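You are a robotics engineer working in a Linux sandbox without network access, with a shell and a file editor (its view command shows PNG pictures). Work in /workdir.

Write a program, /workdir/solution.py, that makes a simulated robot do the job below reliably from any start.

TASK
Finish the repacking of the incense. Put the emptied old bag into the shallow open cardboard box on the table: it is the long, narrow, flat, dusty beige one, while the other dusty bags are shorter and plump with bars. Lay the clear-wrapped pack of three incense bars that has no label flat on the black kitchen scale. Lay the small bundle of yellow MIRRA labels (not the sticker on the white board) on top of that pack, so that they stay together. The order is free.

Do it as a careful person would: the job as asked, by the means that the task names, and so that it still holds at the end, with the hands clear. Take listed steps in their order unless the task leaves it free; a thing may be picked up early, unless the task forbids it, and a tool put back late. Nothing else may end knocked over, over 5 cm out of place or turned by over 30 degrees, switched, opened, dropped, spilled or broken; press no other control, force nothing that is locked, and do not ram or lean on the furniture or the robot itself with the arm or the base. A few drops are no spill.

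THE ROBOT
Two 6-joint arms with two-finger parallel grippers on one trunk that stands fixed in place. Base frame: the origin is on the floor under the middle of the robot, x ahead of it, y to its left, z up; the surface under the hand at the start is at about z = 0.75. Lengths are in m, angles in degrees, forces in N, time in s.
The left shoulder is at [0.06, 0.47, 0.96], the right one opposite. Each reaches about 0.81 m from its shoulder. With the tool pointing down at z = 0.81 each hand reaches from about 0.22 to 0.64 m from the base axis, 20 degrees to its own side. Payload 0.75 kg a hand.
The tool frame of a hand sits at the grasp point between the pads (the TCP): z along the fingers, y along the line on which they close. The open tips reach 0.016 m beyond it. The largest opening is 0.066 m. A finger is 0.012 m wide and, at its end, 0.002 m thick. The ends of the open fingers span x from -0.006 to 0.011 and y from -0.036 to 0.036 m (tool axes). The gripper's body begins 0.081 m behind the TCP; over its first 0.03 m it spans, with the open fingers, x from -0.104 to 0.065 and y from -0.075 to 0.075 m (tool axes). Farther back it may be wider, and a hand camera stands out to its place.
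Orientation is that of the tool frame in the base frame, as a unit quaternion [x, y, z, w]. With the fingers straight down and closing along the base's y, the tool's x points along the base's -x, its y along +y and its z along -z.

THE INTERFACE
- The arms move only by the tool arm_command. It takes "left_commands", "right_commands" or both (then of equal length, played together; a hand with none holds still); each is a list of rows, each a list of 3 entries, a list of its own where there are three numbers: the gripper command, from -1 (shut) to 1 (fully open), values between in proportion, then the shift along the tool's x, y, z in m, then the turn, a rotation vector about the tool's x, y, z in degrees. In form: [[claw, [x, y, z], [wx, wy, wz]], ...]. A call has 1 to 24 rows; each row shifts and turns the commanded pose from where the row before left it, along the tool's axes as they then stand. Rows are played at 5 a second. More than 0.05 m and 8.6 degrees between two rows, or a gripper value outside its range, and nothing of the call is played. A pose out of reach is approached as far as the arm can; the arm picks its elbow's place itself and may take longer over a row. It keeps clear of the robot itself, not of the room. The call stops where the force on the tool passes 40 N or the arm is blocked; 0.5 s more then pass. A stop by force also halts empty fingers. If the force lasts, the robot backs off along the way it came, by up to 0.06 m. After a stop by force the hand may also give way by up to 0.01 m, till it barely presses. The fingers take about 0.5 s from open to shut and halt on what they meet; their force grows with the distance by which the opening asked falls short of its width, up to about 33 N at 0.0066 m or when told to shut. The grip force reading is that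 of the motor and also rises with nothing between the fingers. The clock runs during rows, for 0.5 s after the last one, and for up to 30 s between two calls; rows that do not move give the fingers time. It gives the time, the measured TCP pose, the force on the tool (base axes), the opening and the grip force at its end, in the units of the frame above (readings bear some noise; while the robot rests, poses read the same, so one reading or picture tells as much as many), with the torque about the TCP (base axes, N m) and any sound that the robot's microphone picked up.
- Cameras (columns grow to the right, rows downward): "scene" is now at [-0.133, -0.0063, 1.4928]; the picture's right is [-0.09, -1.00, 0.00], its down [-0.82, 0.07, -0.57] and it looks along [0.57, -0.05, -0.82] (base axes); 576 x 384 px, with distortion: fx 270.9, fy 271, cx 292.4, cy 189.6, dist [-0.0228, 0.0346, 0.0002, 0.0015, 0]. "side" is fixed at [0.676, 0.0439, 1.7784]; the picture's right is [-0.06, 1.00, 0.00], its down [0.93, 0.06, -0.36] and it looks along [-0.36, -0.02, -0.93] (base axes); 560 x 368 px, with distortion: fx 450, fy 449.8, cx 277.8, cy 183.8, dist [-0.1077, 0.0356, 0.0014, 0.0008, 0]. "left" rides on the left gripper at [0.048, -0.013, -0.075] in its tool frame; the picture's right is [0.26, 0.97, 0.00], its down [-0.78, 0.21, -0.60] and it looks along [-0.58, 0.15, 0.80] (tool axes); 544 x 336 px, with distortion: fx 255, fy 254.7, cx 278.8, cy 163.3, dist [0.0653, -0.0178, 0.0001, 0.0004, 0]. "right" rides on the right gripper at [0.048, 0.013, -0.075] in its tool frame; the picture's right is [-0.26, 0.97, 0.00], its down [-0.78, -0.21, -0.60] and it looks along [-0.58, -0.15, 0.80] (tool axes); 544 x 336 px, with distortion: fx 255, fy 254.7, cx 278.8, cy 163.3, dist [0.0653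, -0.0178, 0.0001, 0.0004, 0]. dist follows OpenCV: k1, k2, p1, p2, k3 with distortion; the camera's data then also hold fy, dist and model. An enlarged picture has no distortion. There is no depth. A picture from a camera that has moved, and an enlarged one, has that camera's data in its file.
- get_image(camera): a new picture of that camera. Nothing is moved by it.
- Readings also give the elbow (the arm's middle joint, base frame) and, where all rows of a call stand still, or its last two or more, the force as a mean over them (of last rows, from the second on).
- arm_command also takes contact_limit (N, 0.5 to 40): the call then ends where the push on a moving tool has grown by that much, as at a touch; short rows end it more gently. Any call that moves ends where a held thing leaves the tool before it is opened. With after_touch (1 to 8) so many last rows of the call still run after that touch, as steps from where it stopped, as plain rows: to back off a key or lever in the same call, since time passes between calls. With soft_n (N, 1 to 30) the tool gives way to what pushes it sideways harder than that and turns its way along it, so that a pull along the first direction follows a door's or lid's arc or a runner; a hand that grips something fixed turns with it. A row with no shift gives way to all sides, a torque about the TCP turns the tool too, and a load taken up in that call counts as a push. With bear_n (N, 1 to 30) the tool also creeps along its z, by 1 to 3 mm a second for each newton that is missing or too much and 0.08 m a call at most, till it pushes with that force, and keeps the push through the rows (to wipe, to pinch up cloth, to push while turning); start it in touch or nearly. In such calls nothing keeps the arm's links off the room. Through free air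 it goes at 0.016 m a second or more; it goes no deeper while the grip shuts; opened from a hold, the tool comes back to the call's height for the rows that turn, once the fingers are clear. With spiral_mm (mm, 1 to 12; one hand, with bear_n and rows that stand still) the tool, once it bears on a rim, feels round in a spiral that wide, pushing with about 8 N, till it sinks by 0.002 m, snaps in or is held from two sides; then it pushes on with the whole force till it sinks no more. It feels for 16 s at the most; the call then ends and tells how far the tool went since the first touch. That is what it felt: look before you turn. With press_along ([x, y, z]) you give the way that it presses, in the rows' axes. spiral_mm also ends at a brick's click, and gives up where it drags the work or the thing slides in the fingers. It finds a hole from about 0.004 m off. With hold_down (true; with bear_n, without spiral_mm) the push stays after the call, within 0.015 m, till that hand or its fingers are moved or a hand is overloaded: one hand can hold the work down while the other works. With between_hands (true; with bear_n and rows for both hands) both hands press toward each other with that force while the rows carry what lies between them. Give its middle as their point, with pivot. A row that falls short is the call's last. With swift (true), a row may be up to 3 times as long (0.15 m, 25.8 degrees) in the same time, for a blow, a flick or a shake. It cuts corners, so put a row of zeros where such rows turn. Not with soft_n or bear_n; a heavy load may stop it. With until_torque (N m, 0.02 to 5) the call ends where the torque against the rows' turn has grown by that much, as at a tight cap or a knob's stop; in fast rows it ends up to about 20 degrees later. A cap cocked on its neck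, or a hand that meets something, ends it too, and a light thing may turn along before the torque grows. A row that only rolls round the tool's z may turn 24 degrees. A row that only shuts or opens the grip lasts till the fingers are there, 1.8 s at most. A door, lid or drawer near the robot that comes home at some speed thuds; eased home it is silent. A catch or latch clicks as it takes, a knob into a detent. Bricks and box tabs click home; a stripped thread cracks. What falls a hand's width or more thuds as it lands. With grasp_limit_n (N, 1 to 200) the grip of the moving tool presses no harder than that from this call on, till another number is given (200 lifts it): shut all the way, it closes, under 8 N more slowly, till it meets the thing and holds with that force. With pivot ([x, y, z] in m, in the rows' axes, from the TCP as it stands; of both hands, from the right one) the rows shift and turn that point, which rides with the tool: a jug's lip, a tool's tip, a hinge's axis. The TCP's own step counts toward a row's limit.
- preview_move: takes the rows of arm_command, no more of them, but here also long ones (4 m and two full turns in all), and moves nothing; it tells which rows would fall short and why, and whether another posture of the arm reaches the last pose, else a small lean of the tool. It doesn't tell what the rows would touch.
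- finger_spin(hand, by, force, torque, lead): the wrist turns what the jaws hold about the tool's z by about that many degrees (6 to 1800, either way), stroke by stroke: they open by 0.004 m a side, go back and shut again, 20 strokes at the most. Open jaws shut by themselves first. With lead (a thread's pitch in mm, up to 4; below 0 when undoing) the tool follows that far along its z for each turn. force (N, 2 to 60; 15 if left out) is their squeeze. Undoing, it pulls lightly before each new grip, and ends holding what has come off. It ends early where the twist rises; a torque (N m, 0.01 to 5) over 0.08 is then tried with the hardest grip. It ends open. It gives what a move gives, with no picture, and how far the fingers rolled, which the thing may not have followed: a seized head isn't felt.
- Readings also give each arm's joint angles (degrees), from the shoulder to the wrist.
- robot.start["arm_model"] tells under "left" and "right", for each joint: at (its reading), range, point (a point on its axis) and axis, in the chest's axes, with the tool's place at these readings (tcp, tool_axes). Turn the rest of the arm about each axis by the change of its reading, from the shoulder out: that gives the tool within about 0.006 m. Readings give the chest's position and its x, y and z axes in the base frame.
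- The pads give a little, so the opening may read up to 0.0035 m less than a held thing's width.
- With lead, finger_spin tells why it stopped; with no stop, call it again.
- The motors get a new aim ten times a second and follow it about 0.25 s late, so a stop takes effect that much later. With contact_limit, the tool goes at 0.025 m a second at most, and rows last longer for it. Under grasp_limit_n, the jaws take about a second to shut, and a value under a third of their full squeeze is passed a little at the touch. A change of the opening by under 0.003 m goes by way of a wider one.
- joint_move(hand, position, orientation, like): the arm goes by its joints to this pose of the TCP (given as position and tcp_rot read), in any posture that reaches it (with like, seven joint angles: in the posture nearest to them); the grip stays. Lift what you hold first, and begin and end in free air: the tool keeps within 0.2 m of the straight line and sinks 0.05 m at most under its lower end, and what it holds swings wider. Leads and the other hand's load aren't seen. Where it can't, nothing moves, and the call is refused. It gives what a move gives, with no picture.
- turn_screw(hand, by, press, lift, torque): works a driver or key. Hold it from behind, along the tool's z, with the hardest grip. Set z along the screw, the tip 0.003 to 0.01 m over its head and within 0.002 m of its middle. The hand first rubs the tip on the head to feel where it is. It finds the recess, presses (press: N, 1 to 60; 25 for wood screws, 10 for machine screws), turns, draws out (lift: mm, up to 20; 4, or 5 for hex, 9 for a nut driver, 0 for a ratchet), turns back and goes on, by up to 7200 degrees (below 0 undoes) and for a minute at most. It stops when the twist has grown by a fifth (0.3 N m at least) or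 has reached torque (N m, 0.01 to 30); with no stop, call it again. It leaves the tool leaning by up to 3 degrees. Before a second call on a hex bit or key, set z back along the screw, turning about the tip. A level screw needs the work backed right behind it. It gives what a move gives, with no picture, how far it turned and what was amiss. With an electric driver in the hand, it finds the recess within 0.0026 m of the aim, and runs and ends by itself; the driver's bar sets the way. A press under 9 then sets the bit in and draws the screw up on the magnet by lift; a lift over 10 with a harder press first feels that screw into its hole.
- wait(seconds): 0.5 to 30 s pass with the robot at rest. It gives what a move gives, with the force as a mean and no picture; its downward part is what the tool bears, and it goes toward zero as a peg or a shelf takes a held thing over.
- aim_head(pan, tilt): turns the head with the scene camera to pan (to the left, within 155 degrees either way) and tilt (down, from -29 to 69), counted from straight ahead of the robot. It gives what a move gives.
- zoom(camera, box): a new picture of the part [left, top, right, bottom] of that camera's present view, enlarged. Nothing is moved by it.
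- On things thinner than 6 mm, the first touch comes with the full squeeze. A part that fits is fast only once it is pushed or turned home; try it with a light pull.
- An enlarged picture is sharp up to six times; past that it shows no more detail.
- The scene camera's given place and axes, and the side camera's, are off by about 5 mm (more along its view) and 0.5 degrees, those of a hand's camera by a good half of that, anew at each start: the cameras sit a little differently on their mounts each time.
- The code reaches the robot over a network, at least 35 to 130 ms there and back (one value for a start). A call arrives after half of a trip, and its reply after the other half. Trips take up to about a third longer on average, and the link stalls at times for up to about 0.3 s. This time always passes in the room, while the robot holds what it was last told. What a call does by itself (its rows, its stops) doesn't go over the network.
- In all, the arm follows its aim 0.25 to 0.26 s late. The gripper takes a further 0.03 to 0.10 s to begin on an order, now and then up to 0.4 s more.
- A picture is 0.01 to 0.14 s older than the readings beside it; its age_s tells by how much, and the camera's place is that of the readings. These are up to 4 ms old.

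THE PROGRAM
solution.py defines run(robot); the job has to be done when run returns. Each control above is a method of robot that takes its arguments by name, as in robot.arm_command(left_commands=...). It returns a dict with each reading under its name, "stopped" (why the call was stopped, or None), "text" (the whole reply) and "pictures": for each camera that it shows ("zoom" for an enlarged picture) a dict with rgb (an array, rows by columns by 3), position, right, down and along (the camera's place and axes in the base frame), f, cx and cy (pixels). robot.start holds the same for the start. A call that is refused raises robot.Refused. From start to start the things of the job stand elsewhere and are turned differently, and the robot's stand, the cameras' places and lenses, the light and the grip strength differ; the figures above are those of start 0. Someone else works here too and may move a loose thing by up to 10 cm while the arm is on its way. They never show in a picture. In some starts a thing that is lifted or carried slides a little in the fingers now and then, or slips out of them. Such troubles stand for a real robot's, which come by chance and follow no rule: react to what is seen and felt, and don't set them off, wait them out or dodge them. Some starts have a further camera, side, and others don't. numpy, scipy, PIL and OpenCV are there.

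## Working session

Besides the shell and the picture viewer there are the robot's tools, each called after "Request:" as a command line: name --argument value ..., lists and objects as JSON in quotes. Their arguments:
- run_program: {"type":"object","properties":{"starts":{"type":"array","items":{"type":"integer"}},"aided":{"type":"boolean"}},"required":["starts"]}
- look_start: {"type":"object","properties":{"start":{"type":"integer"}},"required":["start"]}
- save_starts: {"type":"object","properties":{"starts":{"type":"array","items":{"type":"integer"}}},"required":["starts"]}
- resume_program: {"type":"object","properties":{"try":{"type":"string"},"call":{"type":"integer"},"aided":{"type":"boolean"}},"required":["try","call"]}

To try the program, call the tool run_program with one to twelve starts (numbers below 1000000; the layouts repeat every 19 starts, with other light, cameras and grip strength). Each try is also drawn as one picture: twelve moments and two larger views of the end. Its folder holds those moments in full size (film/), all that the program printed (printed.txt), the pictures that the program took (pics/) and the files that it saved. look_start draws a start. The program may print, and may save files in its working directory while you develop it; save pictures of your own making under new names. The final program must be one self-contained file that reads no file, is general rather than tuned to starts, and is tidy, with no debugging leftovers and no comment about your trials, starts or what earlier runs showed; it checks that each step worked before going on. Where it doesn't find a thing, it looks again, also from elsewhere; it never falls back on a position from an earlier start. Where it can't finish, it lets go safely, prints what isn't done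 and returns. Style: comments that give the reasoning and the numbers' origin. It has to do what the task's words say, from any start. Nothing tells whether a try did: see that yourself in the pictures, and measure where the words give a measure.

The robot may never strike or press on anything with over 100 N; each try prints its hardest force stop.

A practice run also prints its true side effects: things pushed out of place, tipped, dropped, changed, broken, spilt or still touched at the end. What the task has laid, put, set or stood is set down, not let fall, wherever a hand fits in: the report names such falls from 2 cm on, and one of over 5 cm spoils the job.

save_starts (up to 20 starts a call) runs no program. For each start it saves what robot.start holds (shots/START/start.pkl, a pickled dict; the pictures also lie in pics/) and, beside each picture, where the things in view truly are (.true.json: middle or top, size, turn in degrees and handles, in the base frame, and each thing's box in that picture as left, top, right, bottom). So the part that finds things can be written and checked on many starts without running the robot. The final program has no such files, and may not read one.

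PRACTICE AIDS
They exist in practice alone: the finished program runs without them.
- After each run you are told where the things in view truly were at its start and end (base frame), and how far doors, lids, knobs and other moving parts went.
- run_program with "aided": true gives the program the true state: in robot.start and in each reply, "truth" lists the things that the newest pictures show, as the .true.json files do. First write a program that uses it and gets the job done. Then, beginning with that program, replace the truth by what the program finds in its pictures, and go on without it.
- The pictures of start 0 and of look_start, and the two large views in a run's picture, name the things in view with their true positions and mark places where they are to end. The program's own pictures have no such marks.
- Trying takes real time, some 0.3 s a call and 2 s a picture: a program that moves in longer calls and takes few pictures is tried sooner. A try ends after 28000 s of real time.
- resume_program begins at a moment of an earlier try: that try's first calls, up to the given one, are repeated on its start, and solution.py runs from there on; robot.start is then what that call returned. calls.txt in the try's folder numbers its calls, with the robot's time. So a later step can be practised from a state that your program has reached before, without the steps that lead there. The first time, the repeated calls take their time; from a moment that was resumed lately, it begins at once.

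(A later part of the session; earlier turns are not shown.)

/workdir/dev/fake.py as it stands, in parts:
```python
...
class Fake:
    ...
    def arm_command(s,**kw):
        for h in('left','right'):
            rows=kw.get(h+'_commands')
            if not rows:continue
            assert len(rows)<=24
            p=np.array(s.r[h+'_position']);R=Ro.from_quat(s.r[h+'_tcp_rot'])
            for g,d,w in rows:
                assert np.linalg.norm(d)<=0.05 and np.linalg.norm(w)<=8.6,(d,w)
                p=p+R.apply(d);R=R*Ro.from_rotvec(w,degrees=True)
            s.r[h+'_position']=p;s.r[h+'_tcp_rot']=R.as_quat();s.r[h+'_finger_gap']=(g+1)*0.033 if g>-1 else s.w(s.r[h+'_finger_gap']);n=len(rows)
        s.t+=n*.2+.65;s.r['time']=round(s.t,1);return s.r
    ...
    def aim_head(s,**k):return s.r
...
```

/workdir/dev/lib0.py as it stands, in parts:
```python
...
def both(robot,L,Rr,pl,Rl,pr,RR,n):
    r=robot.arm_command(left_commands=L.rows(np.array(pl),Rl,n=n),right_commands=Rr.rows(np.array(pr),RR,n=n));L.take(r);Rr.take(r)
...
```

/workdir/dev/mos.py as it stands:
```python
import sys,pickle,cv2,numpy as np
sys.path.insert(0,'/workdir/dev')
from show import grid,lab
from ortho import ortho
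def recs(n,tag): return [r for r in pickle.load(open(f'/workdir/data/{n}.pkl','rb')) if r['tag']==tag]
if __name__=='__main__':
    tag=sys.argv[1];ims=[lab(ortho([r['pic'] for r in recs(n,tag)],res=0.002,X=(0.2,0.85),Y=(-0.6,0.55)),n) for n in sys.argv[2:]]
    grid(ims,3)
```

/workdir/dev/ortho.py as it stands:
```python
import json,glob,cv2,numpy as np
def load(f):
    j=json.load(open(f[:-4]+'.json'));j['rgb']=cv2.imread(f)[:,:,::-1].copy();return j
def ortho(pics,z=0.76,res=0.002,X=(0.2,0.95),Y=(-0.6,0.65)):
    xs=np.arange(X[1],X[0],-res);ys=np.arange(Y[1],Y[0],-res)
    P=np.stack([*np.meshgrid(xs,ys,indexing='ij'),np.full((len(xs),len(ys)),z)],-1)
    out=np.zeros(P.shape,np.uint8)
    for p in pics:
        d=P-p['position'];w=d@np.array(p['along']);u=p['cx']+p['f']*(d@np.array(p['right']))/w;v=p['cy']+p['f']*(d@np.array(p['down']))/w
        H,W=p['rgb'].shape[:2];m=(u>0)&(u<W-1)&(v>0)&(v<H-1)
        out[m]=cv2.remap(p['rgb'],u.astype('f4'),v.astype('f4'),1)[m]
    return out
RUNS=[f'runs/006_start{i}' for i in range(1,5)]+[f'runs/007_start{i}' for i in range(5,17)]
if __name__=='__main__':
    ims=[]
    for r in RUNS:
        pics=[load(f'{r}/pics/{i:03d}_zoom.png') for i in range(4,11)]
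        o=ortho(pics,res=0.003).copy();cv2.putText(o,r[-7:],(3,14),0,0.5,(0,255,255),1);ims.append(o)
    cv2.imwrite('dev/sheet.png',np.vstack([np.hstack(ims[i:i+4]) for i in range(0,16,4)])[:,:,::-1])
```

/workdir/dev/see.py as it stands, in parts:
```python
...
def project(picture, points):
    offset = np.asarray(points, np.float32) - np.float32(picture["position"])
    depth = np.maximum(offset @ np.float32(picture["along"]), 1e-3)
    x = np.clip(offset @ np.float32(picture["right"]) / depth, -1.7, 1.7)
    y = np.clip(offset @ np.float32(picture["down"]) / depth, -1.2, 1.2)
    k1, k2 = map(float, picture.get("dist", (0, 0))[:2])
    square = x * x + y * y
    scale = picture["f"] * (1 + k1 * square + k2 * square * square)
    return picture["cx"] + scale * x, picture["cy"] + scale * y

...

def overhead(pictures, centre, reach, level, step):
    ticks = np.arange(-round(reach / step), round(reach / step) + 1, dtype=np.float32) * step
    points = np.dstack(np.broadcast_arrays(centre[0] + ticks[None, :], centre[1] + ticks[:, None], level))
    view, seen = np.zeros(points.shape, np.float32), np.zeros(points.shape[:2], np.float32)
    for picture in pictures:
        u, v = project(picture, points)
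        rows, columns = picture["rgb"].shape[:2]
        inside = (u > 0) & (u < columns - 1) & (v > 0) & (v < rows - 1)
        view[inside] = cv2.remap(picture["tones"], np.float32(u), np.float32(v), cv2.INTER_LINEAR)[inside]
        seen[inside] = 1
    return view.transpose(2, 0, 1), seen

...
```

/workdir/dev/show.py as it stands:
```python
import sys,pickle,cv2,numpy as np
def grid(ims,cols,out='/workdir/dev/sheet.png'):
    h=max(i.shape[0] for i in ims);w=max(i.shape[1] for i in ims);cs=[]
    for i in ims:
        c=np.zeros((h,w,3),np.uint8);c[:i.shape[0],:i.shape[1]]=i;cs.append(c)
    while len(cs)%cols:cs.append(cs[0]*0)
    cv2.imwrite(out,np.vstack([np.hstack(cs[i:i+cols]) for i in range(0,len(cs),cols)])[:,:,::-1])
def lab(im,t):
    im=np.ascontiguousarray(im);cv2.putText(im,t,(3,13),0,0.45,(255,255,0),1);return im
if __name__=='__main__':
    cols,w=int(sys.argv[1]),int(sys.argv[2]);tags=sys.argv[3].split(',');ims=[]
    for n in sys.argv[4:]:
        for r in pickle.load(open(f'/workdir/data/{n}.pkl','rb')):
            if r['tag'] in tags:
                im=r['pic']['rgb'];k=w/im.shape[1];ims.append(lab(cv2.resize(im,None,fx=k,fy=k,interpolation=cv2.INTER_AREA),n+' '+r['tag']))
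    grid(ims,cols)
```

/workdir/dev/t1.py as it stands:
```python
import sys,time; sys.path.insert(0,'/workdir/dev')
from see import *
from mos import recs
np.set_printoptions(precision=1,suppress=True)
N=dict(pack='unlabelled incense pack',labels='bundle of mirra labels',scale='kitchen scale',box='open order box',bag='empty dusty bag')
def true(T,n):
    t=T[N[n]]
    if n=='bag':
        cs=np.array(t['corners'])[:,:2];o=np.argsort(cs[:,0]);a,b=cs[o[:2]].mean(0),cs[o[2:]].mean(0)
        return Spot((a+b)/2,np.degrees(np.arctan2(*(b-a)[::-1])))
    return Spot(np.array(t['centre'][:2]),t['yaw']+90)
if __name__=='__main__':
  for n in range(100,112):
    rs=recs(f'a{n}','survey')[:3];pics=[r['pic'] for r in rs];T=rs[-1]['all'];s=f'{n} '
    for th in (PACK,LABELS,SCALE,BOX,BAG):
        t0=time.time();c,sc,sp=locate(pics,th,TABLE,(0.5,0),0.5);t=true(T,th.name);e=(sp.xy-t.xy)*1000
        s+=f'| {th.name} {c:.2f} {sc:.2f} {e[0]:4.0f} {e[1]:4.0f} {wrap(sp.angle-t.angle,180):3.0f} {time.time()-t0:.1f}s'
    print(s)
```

```bash
cd /workdir; cat > dev/final.py <<'E'
"""Finishes the repacking of the incense.

The job is a loop: park both arms, survey the table with the head camera, and do the first step
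that the survey shows undone (pack onto the scale, labels onto the pack, empty bag into the box).
So each step is checked by the next survey, and what has slipped or been moved is done again.
Lengths are in m and angles in degrees, in the base frame.
"""
from collections import namedtuple

import cv2
import numpy as np
from scipy.spatial.transform import Rotation

TABLE = 0.75
UP = np.array([0.0, 0.0, 1.0])
OPEN = 0.066        # the gripper's largest opening
REACH_X = 0.72      # no hand gets to the table farther ahead than this
STEEPEST = 44       # leaning more, the gripper's body comes within 0.025 of the table
ATTEMPTS = 6        # for each step of the job

# Where a thing lies: its middle, the bearing of its long side and the height of its support.
Spot = namedtuple("Spot", "xy angle base")


class Trouble(Exception):
    """A step cannot go on as planned: let go, look again and start it anew."""


# ---------------------------------------------------------------- plane geometry

def unit(angle):
    return np.array([np.cos(np.radians(angle)), np.sin(np.radians(angle))])


def bearing(vector):
    return np.degrees(np.arctan2(vector[1], vector[0]))


def wrap(angle, period=360.0):
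    return (angle + period / 2) % period - period / 2


def offsets(xy, spot):
    """How far xy is from the middle of a spot, along and across it."""
    return np.abs([(xy - spot.xy) @ unit(spot.angle + turn) for turn in (0, 90)])


def covers(thing, spot, xy, margin=0.0):
    return bool(np.all(offsets(xy, spot) < np.array([thing.length, thing.width]) / 2 + margin))


# ---------------------------------------------------------------- seeing
# Colours are the logarithms of white-balanced pixel values: differences between channels are
# then free of the exposure, and g runs from 3.9 (the black scale) to 5.6 (clipped white).
# Each function below tells from 0 to 1 how much a colour looks like the thing, as against the
# dark red-brown table and the grey glare on it.

def ramp(value, zero, one):
    return np.clip((value - zero) / (one - zero), 0, 1)


def cardboard(r, g, b):
    return ramp(g - b, 0.05, 0.33)


def tan(r, g, b):
    return ramp(g - b, -0.03, 0.25) * ramp(r - g, -0.1, 0.06) * ramp(g, 4.0, 4.6)


def beige(r, g, b):
    return ramp(g - b, -0.08, 0.14) * ramp(r - g, 0.2, 0.08) * ramp(g, 4.3, 4.9)


def black(r, g, b):
    return ramp(b - r, -0.12, 0.1) * ramp(g, 4.6, 4.1)


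def yellow(r, g, b):
    """The labels are glossy: where they mirror the lamp they are white instead."""
    hue = ramp(g - b - 0.6 * np.abs(r - g), 0.12, 0.36)
    return np.maximum(hue, ramp(g, 5.25, 5.5)) * ramp(g, 4.1, 4.5)


# The sizes are those of what a camera sees (of the pack: the bars without their clear wrap).
# Marks up to "fleck" wide are overlooked: print, glints, or the pack lying on the scale.
# "least" is the score that counts as found, about half of what the thing gets in plain view.
Thing = namedtuple("Thing", "name length width height colour fleck least")
PACK = Thing("pack", 0.152, 0.044, 0.012, tan, 0.011, 0.27)
LABELS = Thing("labels", 0.048, 0.034, 0.011, yellow, 0.011, 0.27)
SCALE = Thing("scale", 0.22, 0.17, 0.018, black, 0.065, 0.22)
BOX = Thing("box", 0.26, 0.22, 0.07, cardboard, 0.011, 0.22)
BAG = Thing("empty bag", 0.30, 0.036, 0.005, beige, 0.011, 0.19)


def tones(picture):
    """Log colours; the blur and the 15 added keep the grain of dark pixels down."""
    return np.log(cv2.blur(picture["rgb"], (3, 3)) + np.float32(15))


def colour_cast(picture):
    """A camera's tint, taking a wide view to be grey on the whole, bar its darkest pixels."""
    pixels = tones(picture).reshape(-1, 3)[::7]
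    pixels = pixels[pixels[:, 1] >= min(3.6, np.median(pixels[:, 1]))]
    return np.median(pixels - pixels[:, 1:2], axis=0)


def project(picture, points):
    """Pixel columns and rows of points. Rays far outside of the view are clipped, or the lens
    model would fold them back in; its tangential terms are under a pixel and left out."""
    offset = np.asarray(points, np.float32) - np.float32(picture["position"])
    depth = np.maximum(offset @ np.float32(picture["along"]), 1e-3)
    x = np.clip(offset @ np.float32(picture["right"]) / depth, -1.7, 1.7)
    y = np.clip(offset @ np.float32(picture["down"]) / depth, -1.2, 1.2)
    k1, k2 = map(float, picture.get("dist", (0, 0))[:2])
    square = x * x + y * y
    scale = picture["f"] * (1 + k1 * square + k2 * square * square)
    return picture["cx"] + scale * x, picture["cy"] + scale * y


def overhead(pictures, centre, reach, level, step):
    """A square of the plane z = level as seen from above (x along the columns, y along the
    rows): its three colour maps, and a map of where the pictures cover it."""
    count = round(reach / step)
    ticks = np.arange(-count, count + 1) * step
    points = np.dstack(np.broadcast_arrays(centre[0] + ticks, centre[1] + ticks[:, None], level))
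    view, seen = np.zeros(points.shape, np.float32), np.zeros(points.shape[:2], np.float32)
    for picture in pictures:
        u, v = map(np.float32, project(picture, points))
        rows, columns = picture["rgb"].shape[:2]
        inside = (u > 0) & (u < columns - 1) & (v > 0) & (v < rows - 1)
        view[inside] = cv2.remap(picture["tones"], u, v, cv2.INTER_LINEAR)[inside]
        seen[inside] = 1
    return view.transpose(2, 0, 1), seen


def odd_cells(length, step):
    return 2 * round((length / step - 1) / 2) + 1


def outline_scores(layers, thing, step, span):
    """For each place within span cells of the middle: how well an upright rectangle of the
    thing's size is evenly filled with its colour and free of it in a strip along each side."""
    length, width, strip = (odd_cells(size, step) for size in (thing.length, thing.width, 0.012))
    middle = len(layers) // 2

    def means(size, dx=0, dy=0):
        rows, columns = (slice(middle + d - span, middle + d + span + 1) for d in (dy, dx))
        seen, first, second = cv2.blur(layers, size)[rows, columns].transpose(2, 0, 1)
        return seen, first / np.maximum(seen, 1e-3), second / np.maximum(seen, 1e-3)

    share, inside, squares = means((length, width))
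    strips = [means((length, strip), dy=sign * (width + strip) // 2) for sign in (-1, 1)]
    strips += [means((strip, width), dx=sign * (length + strip) // 2) for sign in (-1, 1)]
    # A hand's camera cuts off the near end of a long thing, so one strip may be out of view.
    shown = np.array([seen > 0.25 for seen, _, _ in strips])
    edges = np.where(shown, [inside - outside for _, outside, _ in strips], 0.7 * inside)
    unevenness = np.sqrt(np.maximum(squares - inside ** 2, 0))
    scores = 0.7 * edges.mean(axis=0) + 0.3 * edges.min(axis=0) - 0.5 * unevenness
    return np.where((share > 0.4) & (shown.sum(axis=0) >= 3), scores, 0)


def best_outline(pictures, thing, near, reach, angles, step):
    """The score and spot of the best fit of the thing's top within reach of a given spot."""
    size = reach + np.hypot(thing.length, thing.width) / 2 + 0.012
    colours, seen = overhead(pictures, near.xy, size, near.base + thing.height, step)
    likeness = thing.colour(*colours) * seen
    if thing is BOX:
        # Its walls widen the outline differently at rim and floor; common to both is its plan.
        floor, _ = overhead(pictures, near.xy, size, near.base, step)
        likeness = np.minimum(likeness, thing.colour(*floor))
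    disc = cv2.getStructuringElement(cv2.MORPH_ELLIPSE, (odd_cells(thing.fleck, step),) * 2)
    likeness = cv2.morphologyEx(likeness, cv2.MORPH_CLOSE, disc)
    layers = np.dstack([seen, seen * likeness, seen * likeness ** 2])
    middle, span = len(seen) // 2, round(reach / step)
    along, across = np.meshgrid(*[np.arange(-span, span + 1) * step] * 2)
    fits = []
    for angle in angles:
        turn = cv2.getRotationMatrix2D((middle, middle), float(angle), 1)
        scores = outline_scores(cv2.warpAffine(layers, turn, seen.shape), thing, step, span)
        places = near.xy + along[..., None] * unit(angle) + across[..., None] * unit(angle + 90)
        scores = cv2.GaussianBlur(np.float32(scores * (places[..., 0] < REACH_X)), (0, 0),
                                  max(0.0015 / step, 0.5))
        peak = np.unravel_index(scores.argmax(), scores.shape)
        fits.append((scores[peak], Spot(places[peak], wrap(angle, 180), near.base)))
    return max(fits, key=lambda fit: fit[0])


def find(pictures, thing, near=None, reach=0.10):
    """The thing's spot, or None: anywhere on the table, or within reach and 30 degrees of near.
    A coarse search on 4 mm cells comes first, then a fine one around its result."""
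    pitch = {LABELS: 15, BAG: 4}.get(thing, 6)  # a turn that moves the ends by about a centimetre
    if near is None:
        near, reach = Spot(np.array([0.5, 0.0]), 0.0, TABLE), 0.5
        angles = np.arange(0, 180, pitch)
    else:
        angles = near.angle + np.arange(-30, 31, pitch)
    _, spot = best_outline(pictures, thing, near, reach, angles, 0.004)
    angles = spot.angle + pitch * np.linspace(-0.75, 0.75, 7)
    step = 0.001 if thing.length < 0.2 else 0.002
    score, spot = best_outline(pictures, thing, spot, 0.008, angles, step)
    return spot if score > thing.least else None


def pan_of(pictures, scale):
    """The weighing surface. The pale display takes up one end of the scale, 0.083 from its
    middle, which puts the middle of the free surface 0.018 toward the other end."""
    top = scale.base + SCALE.height

    def paleness(angle):
        colours, _ = overhead(pictures, scale.xy - 0.083 * unit(angle), 0.012, top, 0.002)
        return colours[2].mean()

    angle = wrap(max(scale.angle, scale.angle + 180, key=paleness))
    return Spot(scale.xy + 0.018 * unit(angle), angle, top)


def stretch_in_box(pictures, box):
    """The length of the longest patch in the box's opening that is not cardboard."""
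    step = 0.004
    (_, g, b), seen = overhead(pictures, box.xy, 0.14, box.base + BOX.height, step)
    half = np.array([BOX.length, BOX.width]) / 2 - 0.012  # inside of the rim
    ticks = (np.arange(len(seen)) - len(seen) // 2) * step
    cells = np.dstack(np.meshgrid(ticks, ticks))
    axes = np.column_stack([unit(box.angle), unit(box.angle + 90)])
    opening = np.all(np.abs(cells @ axes) < half, axis=2) & (seen > 0)
    if not opening.any():
        return 0.0
    # The bag has about half of the cardboard's excess of green over blue.
    dull = np.uint8(opening & (g - b < np.median((g - b)[opening]) - 0.09))
    dull = cv2.morphologyEx(dull, cv2.MORPH_CLOSE, np.ones((5, 5), np.uint8))
    patches, _ = cv2.findContours(dull, cv2.RETR_EXTERNAL, cv2.CHAIN_APPROX_SIMPLE)
    return step * max((max(cv2.minAreaRect(patch)[1]) for patch in patches), default=0)


class Eyes:
    """Takes white-balanced pictures."""

    def __init__(self, robot):
        self.robot = robot
        self.casts = {name: colour_cast(picture)
                      for name, picture in robot.start["pictures"].items()}
        robot.aim_head(pan=0, tilt=50)  # at the middle of what the arms can reach
        self.head = self.snapshot("scene")

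    def balanced(self, picture, camera):
        return dict(picture, tones=tones(picture) - self.casts[camera])

    def snapshot(self, camera):
        return self.balanced(self.robot.get_image(camera=camera)["pictures"][camera], camera)

    def survey(self):
        """Three enlarged head pictures side by side, with about 1.2 mm of table to a pixel."""
        size = np.array(self.head["rgb"].shape[1::-1])
        half = size * self.head["f"] / 800 / 2
        tiles = []
        for y in (0.35, 0.0, -0.35):
            middle = np.clip(project(self.head, [0.48, y, TABLE]), half, size - half)
            box = [int(edge) for edge in (*(middle - half), *(middle + half))]
            reply = self.robot.zoom(camera="scene", box=box)
            tiles.append(self.balanced(reply["pictures"]["zoom"], "scene"))
        return tiles


# ---------------------------------------------------------------- moving
# A hand's attitude is a heading, square to the line on which the fingers close, and a tilt of
# the fingers from straight down toward that heading. Tilting brings the wrist back within reach
# and keeps both fingertips at one height.

def tool_axes(heading, tilt):
    y = np.append(unit(heading + 90), 0.0)
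    z = np.append(np.sin(np.radians(tilt)) * unit(heading), -np.cos(np.radians(tilt)))
    return np.column_stack([np.cross(y, z), y, z])


def tcp_at(xy, z, heading, tilt):
    """The TCP that puts the fingertips over xy with their lowest edge at z. They end 0.016
    beyond the TCP and span 0.0025 +- 0.0085 along the tool's x."""
    axes = tool_axes(heading, tilt)
    return np.append(xy, z + 0.0085 * abs(axes[2, 0])) - 0.016 * axes[:, 2] - 0.0025 * axes[:, 0]


class Hand:
    """Queues rows for one arm, and keeps its commanded pose (aim) and its last readings."""

    def __init__(self, robot, side):
        self.robot, self.side = robot, side
        self.sign = 1 if side == "left" else -1
        self.shoulder = np.array([0.06, 0.47 * self.sign, 0.96])
        self.claw, self.rows = 1.0, []
        self.read(robot.start)
        self.rebase()

    def read(self, reply):
        self.place = np.array(reply[self.side + "_position"])
        self.axes = Rotation.from_quat(reply[self.side + "_tcp_rot"]).as_matrix()
        self.gap = reply[self.side + "_finger_gap"]

    def rebase(self):
        """Takes the measured pose as the commanded one, as the robot does after a stop."""
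        self.aim, self.aim_axes = self.place.copy(), self.axes.copy()
        self.heading = wrap(bearing(self.axes[:2, 1]) - 90 + 45 * self.sign) - 45 * self.sign
        lean = self.axes[:2, 2] @ unit(self.heading)
        self.tilt = np.degrees(np.arctan2(lean, -self.axes[2, 2]))

    def radial(self, xy):
        return bearing(xy - self.shoulder[:2])

    def least_tilt(self, xy, z, heading):
        """The wrist lies 0.2 behind the TCP and gets 0.606 from the shoulder on a stretched
        arm; 0.584 leaves the elbow bent and room for small corrections."""
        for tilt in range(70):
            wrist = tcp_at(xy, z, heading, tilt) - 0.2 * tool_axes(heading, tilt)[:, 2]
            if np.linalg.norm(wrist - self.shoulder) < 0.584:
                return tilt
        return 70

    def to(self, place, heading=None, tilt=None, step=0.048, rows=1):
        """Queues a straight move of the TCP in rows within the limits of 0.05 and 8.6 degrees."""
        heading = self.heading if heading is None else heading
        tilt = self.tilt if tilt is None else tilt
        swing = np.hypot(heading - self.heading, tilt - self.tilt)
        count = int(np.ceil(max(rows, np.linalg.norm(place - self.aim) / step, swing / 8.0)))
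        poses = np.linspace([*self.aim, self.heading, self.tilt], [*place, heading, tilt], count + 1)
        for pose in poses[1:]:
            turn = Rotation.from_matrix(self.aim_axes.T @ tool_axes(*pose[3:])).as_rotvec(degrees=True)
            turn *= 8.5 / max(np.linalg.norm(turn), 8.5)
            shift = self.aim_axes.T @ (pose[:3] - self.aim)
            self.rows.append([self.claw, shift.tolist(), turn.tolist()])
            self.aim = pose[:3]
            self.aim_axes = self.aim_axes @ Rotation.from_rotvec(turn, degrees=True).as_matrix()
        self.heading, self.tilt = heading, tilt

    def tips_to(self, xy, z, heading=None, tilt=None, **pace):
        heading = self.heading if heading is None else heading
        tilt = self.tilt if tilt is None else tilt
        self.to(tcp_at(xy, z, heading, tilt), heading, tilt, **pace)

    def set_gap(self, gap):
        """The opening for the rows queued from now on."""
        self.claw = float(np.clip(2 * gap / OPEN - 1, -1, 1))

    def stay(self, rows=1):
        self.rows += [[self.claw, [0, 0, 0], [0, 0, 0]]] * rows


def play(*hands):
    """Plays the queued rows of the hands together, 24 to a call."""
    robot = hands[0].robot
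    count = max(len(hand.rows) for hand in hands)
    queues = {}
    for hand in hands:
        hand.stay(count - len(hand.rows))
        queues[hand.side + "_commands"], hand.rows = hand.rows, []
    for first in range(0, count, 24):
        try:
            reply = robot.arm_command(**{key: rows[first:first + 24] for key, rows in queues.items()})
            stopped = reply["stopped"]
        except robot.Refused as refusal:
            reply, stopped = robot.wait(seconds=0.5), str(refusal)
        for hand in hands:
            hand.read(reply)
            if stopped:
                hand.rebase()
        if stopped:
            raise Trouble(stopped)


def park(*hands):
    """Up over the box's rim, then out to the sides, clear of the head camera's view."""
    for hand in hands:
        if hand.aim[2] < TABLE + 0.16:
            hand.to(np.append(hand.aim[:2], TABLE + 0.16))
        hand.set_gap(OPEN)
        hand.to(np.array([0.30, 0.45 * hand.sign, 1.08]), 0.0, 0.0)
    play(*hands)


def hover(hand, xy, base, heading, tilt, height=0.085):
    """Comes down from above, along the fingers, to where the hand's camera has xy in view."""
    for above in (height + 0.05, height):
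        back = xy - np.tan(np.radians(tilt)) * above * unit(heading)
        hand.tips_to(back, base + above, heading, max(tilt, hand.least_tilt(back, base + above, heading)))
    play(hand)


def land(hand, xy, base):
    """Sets the open fingertips down on a surface; returns how far above it they came to rest.

    Friction keeps the arm up to 0.01 short of its aim. So the aim allows for the sideways lag of
    the move before, and dips 0.013 under the surface (some 5 N) before it eases off again."""
    lag = np.clip((hand.place - hand.aim)[:2], -0.005, 0.005)
    floor = tcp_at(xy - lag, base, hand.heading, hand.tilt)
    hand.to(floor + 0.022 * UP)
    hand.to(floor + 0.012 * UP)
    hand.to(floor - 0.013 * UP, rows=2)
    hand.stay()
    hand.to(floor + 0.002 * UP)
    play(hand)
    return hand.place[2] - floor[2]


def shut(hand, narrowest, widest):
    """Shuts the fingers and checks by their gap that they hold the right thing."""
    hand.set_gap(0)
    hand.stay()
    play(hand)
    if not narrowest < hand.gap < widest:
        raise Trouble(f"the fingers closed to {hand.gap:.4f}, which is not the thing's width")


def lower_until_borne(hand, lowest):
    """Lowers the aim in small steps until the TCP is down at lowest or no longer follows."""
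    for _ in range(12):
        before = hand.place[2]
        if before < lowest + 0.002:
            return
        hand.to(hand.aim - 0.005 * UP)
        play(hand)
        if before - hand.place[2] < 0.001 and hand.place[2] - hand.aim[2] > 0.014:
            return


def release(hand):
    """Opens by 8 mm a side, which leaves the neighbours alone, and rises straight up."""
    hand.set_gap(hand.gap + 0.016)
    hand.to(np.append(hand.aim[:2], max(hand.aim[2], hand.place[2])))
    hand.stay()
    hand.to(hand.aim + 0.045 * UP, rows=2)
    play(hand)


def put(hand, goal):
    """Carries the held thing to goal and sets it down, at the tilt at which it was picked up.

    Loaded, the arm hangs 0.02 under its aim. That leaves the thing 0.02 over the goal's surface:
    enough to clear it, and no great fall if it should slip."""
    start = hand.aim[:2] - tcp_at((0, 0), 0, hand.heading, hand.tilt)[:2]
    turn = goal.angle - hand.heading
    hand.tips_to(start + (goal.xy - start) / 3, goal.base + 0.042, hand.heading + turn / 3)
    hand.tips_to(goal.xy, goal.base + 0.036, goal.angle)
    play(hand)
    rest = tcp_at(goal.xy, goal.base + 0.001, hand.heading, hand.tilt)
    hand.to(rest - 0.009 * UP, step=0.015)
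    play(hand)
    lower_until_borne(hand, rest[2])
    release(hand)


def let_go(hand):
    """After trouble: sets down what the hand may still hold (if thicker than film), and opens."""
    if hand.claw == -1:
        try:
            if 0.008 < hand.gap < OPEN - 0.008:
                lower_until_borne(hand, tcp_at((0, 0), TABLE, hand.heading, hand.tilt)[2])
        finally:
            release(hand)


Grasp = namedtuple("Grasp", "cost heading tilt across")


def choose_grasp(hand, thing, spot):
    """The most upright grasp across a side that fits between the fingers with room to spare.
    The narrow side is preferred; a slightly skew grasp will do, as the fingers square it."""
    radial = hand.radial(spot.xy)
    grasps = []
    for quarter in range(4):
        across = thing.length if quarter % 2 else thing.width
        off = wrap(spot.angle + 90 * quarter - radial)
        if across < OPEN - 0.01 and abs(off) < 100:
            for skew in (0, 7, 14):
                heading = radial + off - np.sign(off) * skew
                tilt = max(hand.least_tilt(spot.xy, spot.base + z, heading) for z in (0, 0.06))
                cost = tilt + 0.05 * abs(off) + 10 * (quarter % 2) + 0.6 * skew
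                grasps.append(Grasp(cost, heading, tilt, across))
    return min(grasps)


# ---------------------------------------------------------------- the job

class Job:
    def __init__(self, robot):
        self.left, self.right = Hand(robot, "left"), Hand(robot, "right")
        self.eyes = Eyes(robot)
        self.pictures, self.spots = [], {}

    def survey(self):
        park(self.left, self.right)
        self.pictures, self.spots = self.eyes.survey(), {}

    def views(self):
        """The survey first; then, for what glare or an arm may hide in it, each hand's camera
        from two places high over the table."""
        yield self.pictures
        for hand in (self.right, self.left):
            pictures = []
            for y in (0.25, 0.0):
                hand.to(np.array([0.30, y * hand.sign, 1.04]), 0.0, 0.0)
                play(hand)
                pictures.append(self.eyes.snapshot(hand.side))
            park(hand)
            yield from ([picture] for picture in pictures)

    def locate(self, thing):
        """Where a thing lies since the last survey, and on what."""
        if thing not in self.spots:
            supports = {PACK: [SCALE], LABELS: [SCALE, PACK]}.get(thing, [])
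            supports = [(support, self.locate(support)) for support in supports]
            for pictures in self.views():
                spot = find(pictures, thing)
                if spot:
                    break
            else:
                raise Trouble(f"the {thing.name} is nowhere to be seen")
            # Seen at a slant, a raised thing seems farther off: try it on each support in turn.
            for support, under in supports:
                raised = find(pictures, thing, spot._replace(base=under.base + support.height), 0.04)
                if raised and covers(support, under, raised.xy):
                    spot = raised
            self.spots[thing] = spot
        return self.spots[thing]

    def sight(self, hand, thing, near):
        """The thing as the hand's own camera sees it. That camera shares the arm's error of up
        to 0.03, so the result is right for this hand in this posture."""
        spot = find([self.eyes.snapshot(hand.side)], thing, near, 0.06)
        if spot is None:
            raise Trouble(f"the {thing.name} is not where it was")
        return spot

    def close_in(self, hand, thing, spot, heading):
        """Hovers just over the thing and follows it, until a look finds it where it was aimed."""
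        for _ in range(4):
            tilt = max(hand.tilt, hand.least_tilt(spot.xy, spot.base + 0.06, heading))
            hand.tips_to(spot.xy, spot.base + 0.028, heading, tilt)
            play(hand)
            seen = self.sight(hand, thing, spot)
            along, across = offsets(seen.xy, spot._replace(angle=heading))
            turn = wrap(seen.angle - spot.angle, 180)
            if along < 0.012 and across < 0.005 and abs(turn) < 6:
                return seen
            if np.hypot(along, across) > 0.04:
                break  # too far to follow this close to the table
            spot, heading = seen, heading + turn
        raise Trouble(f"the {thing.name} has been moved")

    def pick(self, hand, thing, spot):
        """Lifts a thing; returns how far ahead of its middle the fingers hold it."""
        grasp = choose_grasp(hand, thing, spot)
        hover(hand, spot.xy, spot.base, grasp.heading, grasp.tilt)
        seen = self.sight(hand, thing, spot)
        heading = grasp.heading + wrap(seen.angle - spot.angle, 180)
        # Fingertips that stop half the thing's height up are on it or on a neighbour: try a
        # little aside. If that is so everywhere, the thing itself lies raised: grip it there.
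        for ahead, aside in ((0, 0), (0.12, 0.004), (-0.12, -0.004), (0, 0)):
            hand.set_gap(OPEN)
            seen = self.close_in(hand, thing, seen, heading)
            heading, ahead = hand.heading, ahead * thing.length
            hand.set_gap(grasp.across + 0.024)
            xy = seen.xy + ahead * unit(heading) + aside * unit(heading + 90)
            if land(hand, xy, seen.base) < 0.0065:
                break
        shut(hand, grasp.across - 0.005, grasp.across + 0.009)  # the pack's wrap adds 0.005
        hand.tips_to(xy, seen.base + 0.055, rows=2)
        play(hand)
        if hand.gap < grasp.across - 0.005:
            raise Trouble(f"the {thing.name} slipped out of the fingers")
        return ahead

    def hand_over(self, thing, spot):
        """If only the left hand reaches the thing, it lays it down within the right one's reach,
        on the free patch of table that is nearest to both. Tells whether it did."""
        tilts = [choose_grasp(hand, thing, spot).tilt for hand in (self.left, self.right)]
        if tilts[1] <= max(tilts[0], STEEPEST):
            return False
        others = [(other, self.locate(other)) for other in (SCALE, BOX, PACK) if other is not thing]
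        bag = find(self.pictures, BAG)
        others += [(BAG, bag)] if bag else []
        places = [np.array([x, y]) for x in np.arange(0.38, 0.6, 0.02) for y in np.arange(-0.2, 0.2, 0.02)]
        room = thing.length / 2 + 0.04  # for the thing and the open fingers
        free = [xy for xy in places if not any(covers(*other, xy, room) for other in others)]
        if not free:
            raise Trouble(f"there is no room to hand the {thing.name} over")
        xy = min(free, key=lambda xy: np.hypot(xy[0] - 0.06, abs(xy[1]) + 0.47))
        self.pick(self.left, thing, spot)
        put(self.left, Spot(xy, self.left.radial(xy), TABLE))
        return True

    def pack_is_on_scale(self):
        pan = pan_of(self.pictures, self.locate(SCALE))
        return np.linalg.norm(self.locate(PACK).xy - pan.xy) < 0.03

    def lay_pack(self):
        """The pack goes on the pan's diagonal, where all of it is borne and it misses the keys."""
        pack, pan = self.locate(PACK), pan_of(self.pictures, self.locate(SCALE))
        if not self.hand_over(PACK, pack):
            ahead = self.pick(self.right, PACK, pack)
            radial = self.right.radial(pan.xy)
            heading = radial + wrap(pan.angle + 45 - radial, 90)
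            put(self.right, Spot(pan.xy + ahead * unit(heading), heading, pan.base))

    def labels_are_on_pack(self):
        """Their middle must be over the inner half of the pack's width, and well within its ends."""
        along, across = offsets(self.locate(LABELS).xy, self.locate(PACK))
        return along < 0.045 and across < 0.011

    def lay_labels(self):
        labels, pack, hand = self.locate(LABELS), self.locate(PACK), self.right
        if self.hand_over(LABELS, labels):
            return
        # Held labels hide the pack from the camera. So sight it beforehand, in the posture in
        # which they will be put down.
        radial = hand.radial(pack.xy)
        heading = radial + wrap(pack.angle - radial, 180)
        top = pack.base + PACK.height
        hover(hand, pack.xy, top, heading, choose_grasp(hand, LABELS, labels).tilt, 0.04)
        seen = self.sight(hand, PACK, pack)
        heading += wrap(seen.angle - heading, 180)
        hand.to(hand.aim + 0.07 * UP)
        self.pick(hand, LABELS, labels)
        put(hand, Spot(seen.xy, heading, top))

    def bag_is_in_box(self):
        """It must stretch through most of the opening; the near wall hides the rest."""
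        return stretch_in_box(self.pictures, self.locate(BOX)) > 0.16

    def pinch_bag(self, bag, ahead):
        """Pinches the flat bag up off the table, ahead of its middle. Returns the grip's place
        and the hand's sideways error as its camera shows it."""
        hand = self.left
        grip = aimed = bag.xy + ahead * unit(bag.angle)
        heading = bag.angle
        tilt = hand.least_tilt(grip, TABLE + 0.03, heading)
        hover(hand, grip, TABLE, heading, tilt, 0.10)
        for last in (False, True):
            seen = self.sight(hand, BAG, bag)
            if np.linalg.norm(seen.xy - bag.xy) > 0.045:
                raise Trouble("the empty bag has been moved")
            # Its far end is seen at too flat an angle to tell distance: correct sideways only.
            aside = unit(seen.angle + 90)
            grip = grip + ((seen.xy - grip) @ aside) * aside
            if not last:
                hand.set_gap(0.054)  # the bag is 0.04 wide, and the box stands close beside it
                hand.tips_to(grip, TABLE + 0.03, seen.angle, tilt)
                play(hand)
        land(hand, grip, TABLE)
        shut(hand, 0.0006, 0.008)  # crumpled film is 1 to 2 mm thick
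        return grip, grip - aimed

    def stow_bag(self):
        """Takes the bag round the box's far corner and draws it in over the far wall.

        The bag is longer than the box and fits only aslant. Its far end is caught on a full bag
        that follows it, so the grip is near that end and stays just high enough to clear the
        rim: the full bag then slides on the table and stays outside of the box."""
        hand, bag, box = self.left, self.locate(BAG), self.locate(BOX)
        self.pinches += 1
        grip, error = self.pinch_bag(bag, 0.028 + 0.007 * (self.pinches % 3 - 1))
        heading, tilt = hand.heading, min(hand.tilt, 25)
        axis = bag.angle + wrap(box.angle - bag.angle, 180)
        side = np.sign((box.xy - bag.xy) @ unit(axis + 90))
        back, inward = -unit(axis), side * unit(axis + 90)
        corner = box.xy + error - 0.123 * back - 0.103 * inward  # inside, far, on the bag's side
        high = TABLE + 0.175

        def carry(xy, z, turn):
            """A stop by force need not end the carry, as long as the bag is still held."""
            aim = heading - side * turn
            for left in (3, 2, 1, 0):
                hand.tips_to(xy, z, aim, max(tilt, hand.least_tilt(xy, z, aim)), step=0.028)
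                try:
                    return play(hand)
                except Trouble:
                    if not left or hand.gap < 0.0006 or hand.place[2] < TABLE + 0.04:
                        raise

        carry(grip + 0.025 * unit(heading), TABLE + 0.09, 0)
        carry(corner - 0.035 * back - 0.03 * inward, high, 15)
        carry(corner - 0.03 * back + 0.06 * inward, high, 35)
        carry(corner + 0.06 * back + 0.085 * inward, high, 37)
        carry(corner + 0.085 * back + 0.095 * inward, TABLE + 0.03, 37)
        hand.set_gap(0.04)
        hand.stay(2)
        hand.to(hand.aim + 0.11 * UP, rows=3)
        play(hand)


def run(robot):
    job = Job(robot)
    job.pinches = 0
    steps = {"the pack on the scale": (job.pack_is_on_scale, job.lay_pack),
             "the labels on the pack": (job.labels_are_on_pack, job.lay_labels),
             "the empty bag in the box": (job.bag_is_in_box, job.stow_bag)}
    attempts = dict.fromkeys(steps, 0)
    undone = list(steps)
    for _ in range(len(steps) * ATTEMPTS + 4):
        try:
            for hand in (job.left, job.right):
                let_go(hand)
            job.survey()
            undone = []
            for name, (is_done, do) in steps.items():
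                attempts[name] += 1
                if attempts[name] > ATTEMPTS + 1 or not is_done():
                    undone.append(name)
                    if attempts[name] <= ATTEMPTS:
                        do()
                        break
                else:
                    attempts[name] -= 1
            else:
                break
        except Trouble as trouble:
            print("Starting over:", trouble)
    print("Not done: " + "; ".join(undone) if undone else "Done.")
E
cat > dev/wrap.py <<'E'

# ---- dev logging
np.set_printoptions(precision=4, suppress=True, linewidth=200)
_log = open('log.txt', 'w')
def log(*a):
    _log.write(' '.join(str(x) for x in a) + '\n'); _log.flush()
_read = Hand.read
def _r(h, r):
    _read(h, r)
    if hasattr(h, 'aim') and np.linalg.norm(h.aim - [0.3, 0.45 * h.sign, 1.08]) > 1e-3 or r.get('stopped'):
        log(f"{h.side[0]} t={r['time']} p={h.place} err={((h.place-getattr(h,'aim',h.place))*1000).round(1)} h={getattr(h,'heading',0):.0f} a={getattr(h,'tilt',0):.0f} F={r[h.side+'_contact_force']} gap={h.gap} {(r.get('stopped') or '')[:110]}")
Hand.read = _r
_bo = best_outline
def best_outline(pictures, thing, near, reach, angles, step):
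    s, sp = _bo(pictures, thing, near, reach, angles, step)
    if step < 0.004: log(f"   see {thing.name} n={len(pictures)} {s:.2f} {sp.xy} {sp.angle:.0f} {sp.base:.3f}")
    return s, sp
_sb = stretch_in_box
def stretch_in_box(p, b):
    v = _sb(p, b); log('   stretch', round(v, 3)); return v
_land = land
def land(h, xy, base):
    v = _land(h, xy, base); log('   landed', round(v * 1000, 1), 'miss', ((h.place - tcp_at(xy, base, h.heading, h.tilt))[:2] * 1000).round(1)); return v
_print = print
def print(*a):
    log('PRINT', *a); _print(*a)
_run = run
def run(robot):
    if 'scene' not in robot.start.get('pictures', {}) or 'left' not in robot.start['pictures']:
        robot.start['pictures'] = {c: robot.get_image(camera=c)['pictures'][c] for c in ('scene', 'left', 'right')}
    _run(robot)
E
cat > dev/t7.py <<'E'
import sys,pickle; sys.path.insert(0,'/workdir/dev')
import final as F, numpy as np,time
from mos import recs
from t1 import true
def pics(f,tag):
    st=pickle.load(open(f'/workdir/shots/{f[1:]}/start.pkl','rb'));c=F.colour_cast(st['pictures']['scene']);rs=recs(f,tag)[:3]
    return [dict(r['pic'],tones=F.tones(r['pic'])-c) for r in rs]
for f,tag in [(f'd{n}','final') for n in range(108,120)]+[(f'a{n}','survey') for n in range(100,112)]:
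    p=pics(f,tag)
    if not p: continue
    t=time.time();b=F.find(p,F.BOX);s=F.find(p,F.SCALE);print(f,round(F.stretch_in_box(p,b),3),F.pan_of(p,s),round(time.time()-t,2))
E
python dev/t7.py
```

```text
d108 0.216 Spot(xy=array([ 0.5, -0.3]), angle=np.float64(0.0), base=0.768) 0.46
d109 0.259 Spot(xy=array([ 0.5, -0.3]), angle=np.float64(0.0), base=0.768) 0.32
d110 0.25 Spot(xy=array([ 0.5, -0.3]), angle=np.float64(0.0), base=0.768) 0.44
d111 0.241 Spot(xy=array([ 0.5, -0.3]), angle=np.float64(0.0), base=0.768) 0.32
d113 0.244 Spot(xy=array([ 0.5, -0.3]), angle=np.float64(0.0), base=0.768) 0.46
d114 0.252 Spot(xy=array([ 0.5, -0.2]), angle=np.float64(0.0), base=0.768) 0.33
d115 0.239 Spot(xy=array([ 0.5, -0.3]), angle=np.float64(0.0), base=0.768) 0.45
d116 0.232 Spot(xy=array([ 0.5, -0.3]), angle=np.float64(0.0), base=0.768) 0.33
d117 0.248 Spot(xy=array([ 0.5, -0.3]), angle=np.float64(0.0), base=0.768) 0.45
d118 0.245 Spot(xy=array([ 0.5, -0.3]), angle=np.float64(0.0), base=0.768) 0.33
d119 0.226 Spot(xy=array([ 0.5, -0.3]), angle=np.float64(0.0), base=0.768) 0.46
a100 0.008 Spot(xy=array([ 0.5, -0.3]), angle=np.float64(0.0), base=0.768) 0.37
a101 0.012 Spot(xy=array([ 0.5, -0.3]), angle=np.float64(0.0), base=0.768) 0.45
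a102 0.004 Spot(xy=array([ 0.5, -0.3]), angle=np.float64(0.0), base=0.768) 0.39
a103 0.013 Spot(xy=array([ 0.5, -0.3]), angle=np.float64(0.0), base=0.768) 0.32
a104 0.0 Spot(xy=array([ 0.5, -0.3]), angle=np.float64(0.0), base=0.768) 0.41
a105 0.004 Spot(xy=array([ 0.5, -0.3]), angle=np.float64(0.0), base=0.768) 0.36
a106 0.008 Spot(xy=array([ 0.5, -0.3]), angle=np.float64(0.0), base=0.768) 0.45
a107 0.008 Spot(xy=array([ 0.5, -0.1]), angle=np.float64(0.0), base=0.768) 0.33
a108 0.0 Spot(xy=array([ 0.5, -0.3]), angle=np.float64(0.0), base=0.768) 0.45
a109 0.006 Spot(xy=array([ 0.5, -0.3]), angle=np.float64(0.0), base=0.768) 0.37
a110 0.02 Spot(xy=array([ 0.5, -0.3]), angle=np.float64(0.0), base=0.768) 0.46
a111 0.02 Spot(xy=array([ 0.5, -0.3]), angle=np.float64(0.0), base=0.768) 0.34
```

```bash
cd /workdir; python - <<'E'
s=open('dev/final.py').read()
a=s.index('def run(robot):')
s=s[:a]+'''def holds(check):
    """A check that cannot be made, because a thing is not to be seen, has not been passed."""
    try:
        return check()
    except Trouble:
        return False


def run(robot):
    job = Job(robot)
    steps = {"laying the pack on the scale": (job.pack_is_on_scale, job.lay_pack),
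             "laying the labels on the pack": (job.labels_are_on_pack, job.lay_labels),
             "putting the empty bag into the box": (job.bag_is_in_box, job.stow_bag)}
    attempts = dict.fromkeys(steps, 0)
    undone = list(steps)
    while job.clear_hands():
        job.survey()
        undone = [name for name, (check, _) in steps.items() if not holds(check)]
        name = next((name for name in undone if attempts[name] < ATTEMPTS), None)
        if name is None:
            break
        attempts[name] += 1
        try:
            steps[name][1]()
        except Trouble as trouble:
            print(f"Trouble in {name}: {trouble}")
    print(f"Not done: {'; '.join(undone)}." if undone else "All three steps are done.")
'''
s=s.replace('''        self.pictures, self.spots = [], {}

    def survey(self):
        park(self.left, self.right)
        self.pictures, self.spots = self.eyes.survey(), {}
''','''        self.pictures, self.spots, self.pinches = [], {}, 0

    def clear_hands(self):
        """Lets go of everything and parks both arms; tells whether they got there."""
        for _ in range(4):
            try:
                let_go(self.left)
                let_go(self.right)
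                park(self.left, self.right)
                return True
            except Trouble as trouble:
                print(f"Trouble in drawing the arms back: {trouble}")
        return False

    def survey(self):
        self.pictures, self.spots = self.eyes.survey(), {}
''')
a=s.index('    def locate(self, thing):');b=s.index('    def sight(')
s=s[:a]+'''    def search(self, thing):
        supports = {PACK: [SCALE], LABELS: [SCALE, PACK]}.get(thing, [])
        supports = [(support, self.locate(support)) for support in supports]
        for pictures in self.views():
            spot = find(pictures, thing)
            if spot:
                # Seen at a slant, a raised thing seems farther off: try it on each support.
                for support, under in supports:
                    top = under.base + support.height
                    raised = find(pictures, thing, spot._replace(base=top), 0.04)
                    if raised and covers(support, under, raised.xy):
                        spot = raised
                return spot
        return None

    def locate(self, thing):
        """Where a thing lay at the last survey, and on what."""
        if thing not in self.spots:
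            self.spots[thing] = self.search(thing)
        if self.spots[thing] is None:
            raise Trouble(f"the {thing.name} is nowhere to be seen")
        return self.spots[thing]

'''+s[b:]
s=s.replace('''    for _ in range(12):
        before = hand.place[2]
        if before < lowest + 0.002:
            return
        hand.to(hand.aim - 0.005 * UP)
''','''    for _ in range(20):
        before = hand.place[2]
        if before < lowest + 0.002:
            return
        hand.to(hand.aim - (0.005 if before < lowest + 0.04 else 0.012) * UP)
''')
s=s.replace('''    """After trouble: sets down what the hand may still hold (if thicker than film), and opens."""''','''    """After trouble: sets down what the hand may still hold, and opens it."""''').replace("if 0.008 < hand.gap < OPEN - 0.008:","if hand.gap > NOTHING:")
s=s.replace("REACH_X = 0.72 ","NOTHING = 0.0006    # shut fingers read less than this when empty; crumpled film is twice as thick\nREACH_X = 0.72 ")
s=s.replace("shut(hand, 0.0006, 0.008)  # crumpled film is 1 to 2 mm thick","shut(hand, NOTHING, 0.008)  # any wider, and it is a bag with bars in it")
s=s.replace('''            for left in (3, 2, 1, 0):''','''            for spare in range(7, -1, -1):''').replace("if not left or hand.gap < 0.0006 or","if not spare or hand.gap < NOTHING or")
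s=s.replace('''        # Fingertips that stop half''','''        # Beside the narrow pack, the fingers would sink past its top and take it along.
        lift = 0.005 if thing is LABELS and covers(PACK, self.locate(PACK), spot.xy) else 0.0
        # Fingertips that stop half''').replace("if land(hand, xy, seen.base) < 0.0065:","if land(hand, xy, seen.base + lift) < 0.0065:")
open('dev/final.py','w').write(s)
E
cat > dev/mk.sh <<'E'
#!/bin/bash
cat /workdir/dev/final.py /workdir/dev/wrap.py > /workdir/solution.py
python -c "import ast;ast.parse(open('/workdir/solution.py').read())" && python -m pyflakes /workdir/solution.py 2>/dev/null
E
chmod +x dev/mk.sh; dev/mk.sh
```

```text
(no output)
```

Request:
run_program --starts '[107,110]'

```text
start 107: the program ran to its end; ended at 97 s after 82 calls; force stops 0; side effects: none; picture: runs/020_start107/film.png
truly, at the start (base frame, m): empty dusty bag middle [0.554, 0.217, 0.756]; order box top [0.468, 0.376, 0.756], turned -89.0 degrees; unlabelled incense pack middle [0.379, 0.015, 0.756], turned 69.0 degrees; kitchen scale pan top [0.518, -0.15, 0.768], turned -90.0 degrees; bundle of mirra labels middle [0.617, 0.122, 0.755], turned -101.0 degrees; open order box middle [0.468, 0.376, 0.787], turned -89.0 degrees; label slip middle [0.529, 0.215, 0.751], its own corners [[0.505, 0.224, 0.751], [0.506, 0.203, 0.751], [0.554, 0.207, 0.751], [0.552, 0.228, 0.751]], 100% lying open; kitchen scale tare button middle [0.414, -0.205, 0.769], slid to -0.0 (shut 0.0, open 0.002); kitchen scale middle [0.5, -0.15, 0.759], turned -90.0 degrees; packing tape roll middle [0.437, -0.321, 0.774], turned -90.0 degrees
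truly, at the end (base frame, m): empty dusty bag middle [0.556, 0.353, 0.808]; order box top [0.459, 0.38, 0.756], turned -88.0 degrees; unlabelled incense pack middle [0.514, -0.123, 0.774], turned 134.0 degrees; kitchen scale pan top [0.518, -0.15, 0.768], turned -90.0 degrees; bundle of mirra labels middle [0.496, -0.126, 0.785], turned 137.0 degrees; open order box middle [0.459, 0.379, 0.787], turned -88.0 degrees; packing tape roll middle [0.437, -0.321, 0.774], turned -90.0 degrees; label slip middle [0.513, 0.337, 0.803], its own corners [[0.488, 0.343, 0.797], [0.496, 0.328, 0.785], [0.538, 0.331, 0.808], [0.53, 0.346, 0.82]], 78% lying open; new cellophane bag middle [0.449, 0.578, 0.755]; sealed bundle of cellophane bags middle [0.454, 0.571, 0.752], its own corners [[0.344, 0.668, 0.753], [0.311, 0.606, 0.753], [0.564, 0.475, 0.752], [0.596, 0.537, 0.753]], 100% lying open; new cellophane bag middle [0.488, -0.525, 0.75]; new cellophane bag middle [0.488, -0.605, 0.75]; kitchen scale tare button middle [0.414, -0.205, 0.769], slid to -0.0 (shut 0.0, open 0.002); crumpled empty bag middle [0.509, 0.632, 0.757]; mobile phone middle [0.575, -0.415, 0.754], turned -82.0 degrees; crumpled empty bag middle [0.448, 0.703, 0.762]
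truly, parts that move: kitchen scale tare button slides from 0 (shut) to 2 (open) mm: -0 at the start, -0 to -0 on the way, -0 at the end
All three steps are done.

start 110: the program ran to its end; ended at 129 s after 119 calls; force stops 0; side effects: none; picture: runs/020_start110/film.png
truly, at the start (base frame, m): empty dusty bag middle [0.554, 0.117, 0.756]; order box top [0.456, 0.272, 0.756], turned -92.0 degrees; unlabelled incense pack middle [0.454, -0.057, 0.756], turned -38.0 degrees; kitchen scale pan top [0.518, -0.25, 0.768], turned -90.0 degrees; bundle of mirra labels middle [0.638, -0.105, 0.755], turned -2.0 degrees; open order box middle [0.456, 0.272, 0.787], turned -92.0 degrees; kitchen scale tare button middle [0.414, -0.305, 0.769], slid to -0.0 (shut 0.0, open 0.002); label slip middle [0.529, 0.115, 0.751], its own corners [[0.505, 0.124, 0.751], [0.506, 0.103, 0.751], [0.554, 0.107, 0.751], [0.552, 0.128, 0.751]], 100% lying open; kitchen scale middle [0.5, -0.25, 0.759], turned -90.0 degrees; packing tape roll middle [0.437, -0.421, 0.774], turned -90.0 degrees; sealed bundle of cellophane bags middle [0.454, 0.471, 0.752], its own corners [[0.344, 0.568, 0.753], [0.311, 0.506, 0.753], [0.564, 0.375, 0.752], [0.597, 0.437, 0.753]], 100% lying open; new cellophane bag middle [0.449, 0.477, 0.755]; crumpled empty bag middle [0.509, 0.532, 0.757]; pino incense bar middle [0.74, 0.105, 0.756], turned -82.0 degrees
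truly, at the end (base frame, m): empty dusty bag middle [0.51, 0.293, 0.825]; order box top [0.453, 0.279, 0.756], turned -90.0 degrees; unlabelled incense pack middle [0.518, -0.261, 0.774], turned -48.0 degrees; kitchen scale pan top [0.518, -0.25, 0.768], turned -90.0 degrees; bundle of mirra labels middle [0.638, -0.105, 0.755], turned -2.0 degrees; packing tape roll middle [0.437, -0.421, 0.774], turned -90.0 degrees; new cellophane bag middle [0.449, 0.477, 0.755]; label slip middle [0.414, 0.288, 0.783], its own corners [[0.398, 0.29, 0.763], [0.389, 0.282, 0.779], [0.43, 0.286, 0.804], [0.439, 0.294, 0.788]], 44% lying open; sealed bundle of cellophane bags middle [0.454, 0.471, 0.752], its own corners [[0.344, 0.568, 0.753], [0.311, 0.506, 0.753], [0.564, 0.375, 0.752], [0.597, 0.437, 0.753]], 100% lying open; kitchen scale tare button middle [0.414, -0.305, 0.769], slid to -0.0 (shut 0.0, open 0.002); crumpled empty bag middle [0.448, 0.603, 0.762]; open order box middle [0.453, 0.279, 0.787], turned -90.0 degrees; crumpled empty bag middle [0.509, 0.532, 0.757]; new cellophane bag middle [0.488, -0.625, 0.75]; kitchen scale middle [0.5, -0.25, 0.759], turned -90.0 degrees; mobile phone middle [0.575, -0.515, 0.754], turned -82.0 degrees
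truly, parts that move: kitchen scale tare button slides from 0 (shut) to 2 (open) mm: -0 at the start, -0 to -0 on the way, -0 at the end
Trouble in laying the labels on the pack: the labels is not where it was
Trouble in laying the labels on the pack: the labels is not where it was
Trouble in laying the labels on the pack: the labels is not where it was
Trouble in laying the labels on the pack: the labels is not where it was
Trouble in laying the labels on the pack: the labels is not where it was
Trouble in laying the labels on the pack: the labels is not where it was
Not done: laying the labels on the pack.
```

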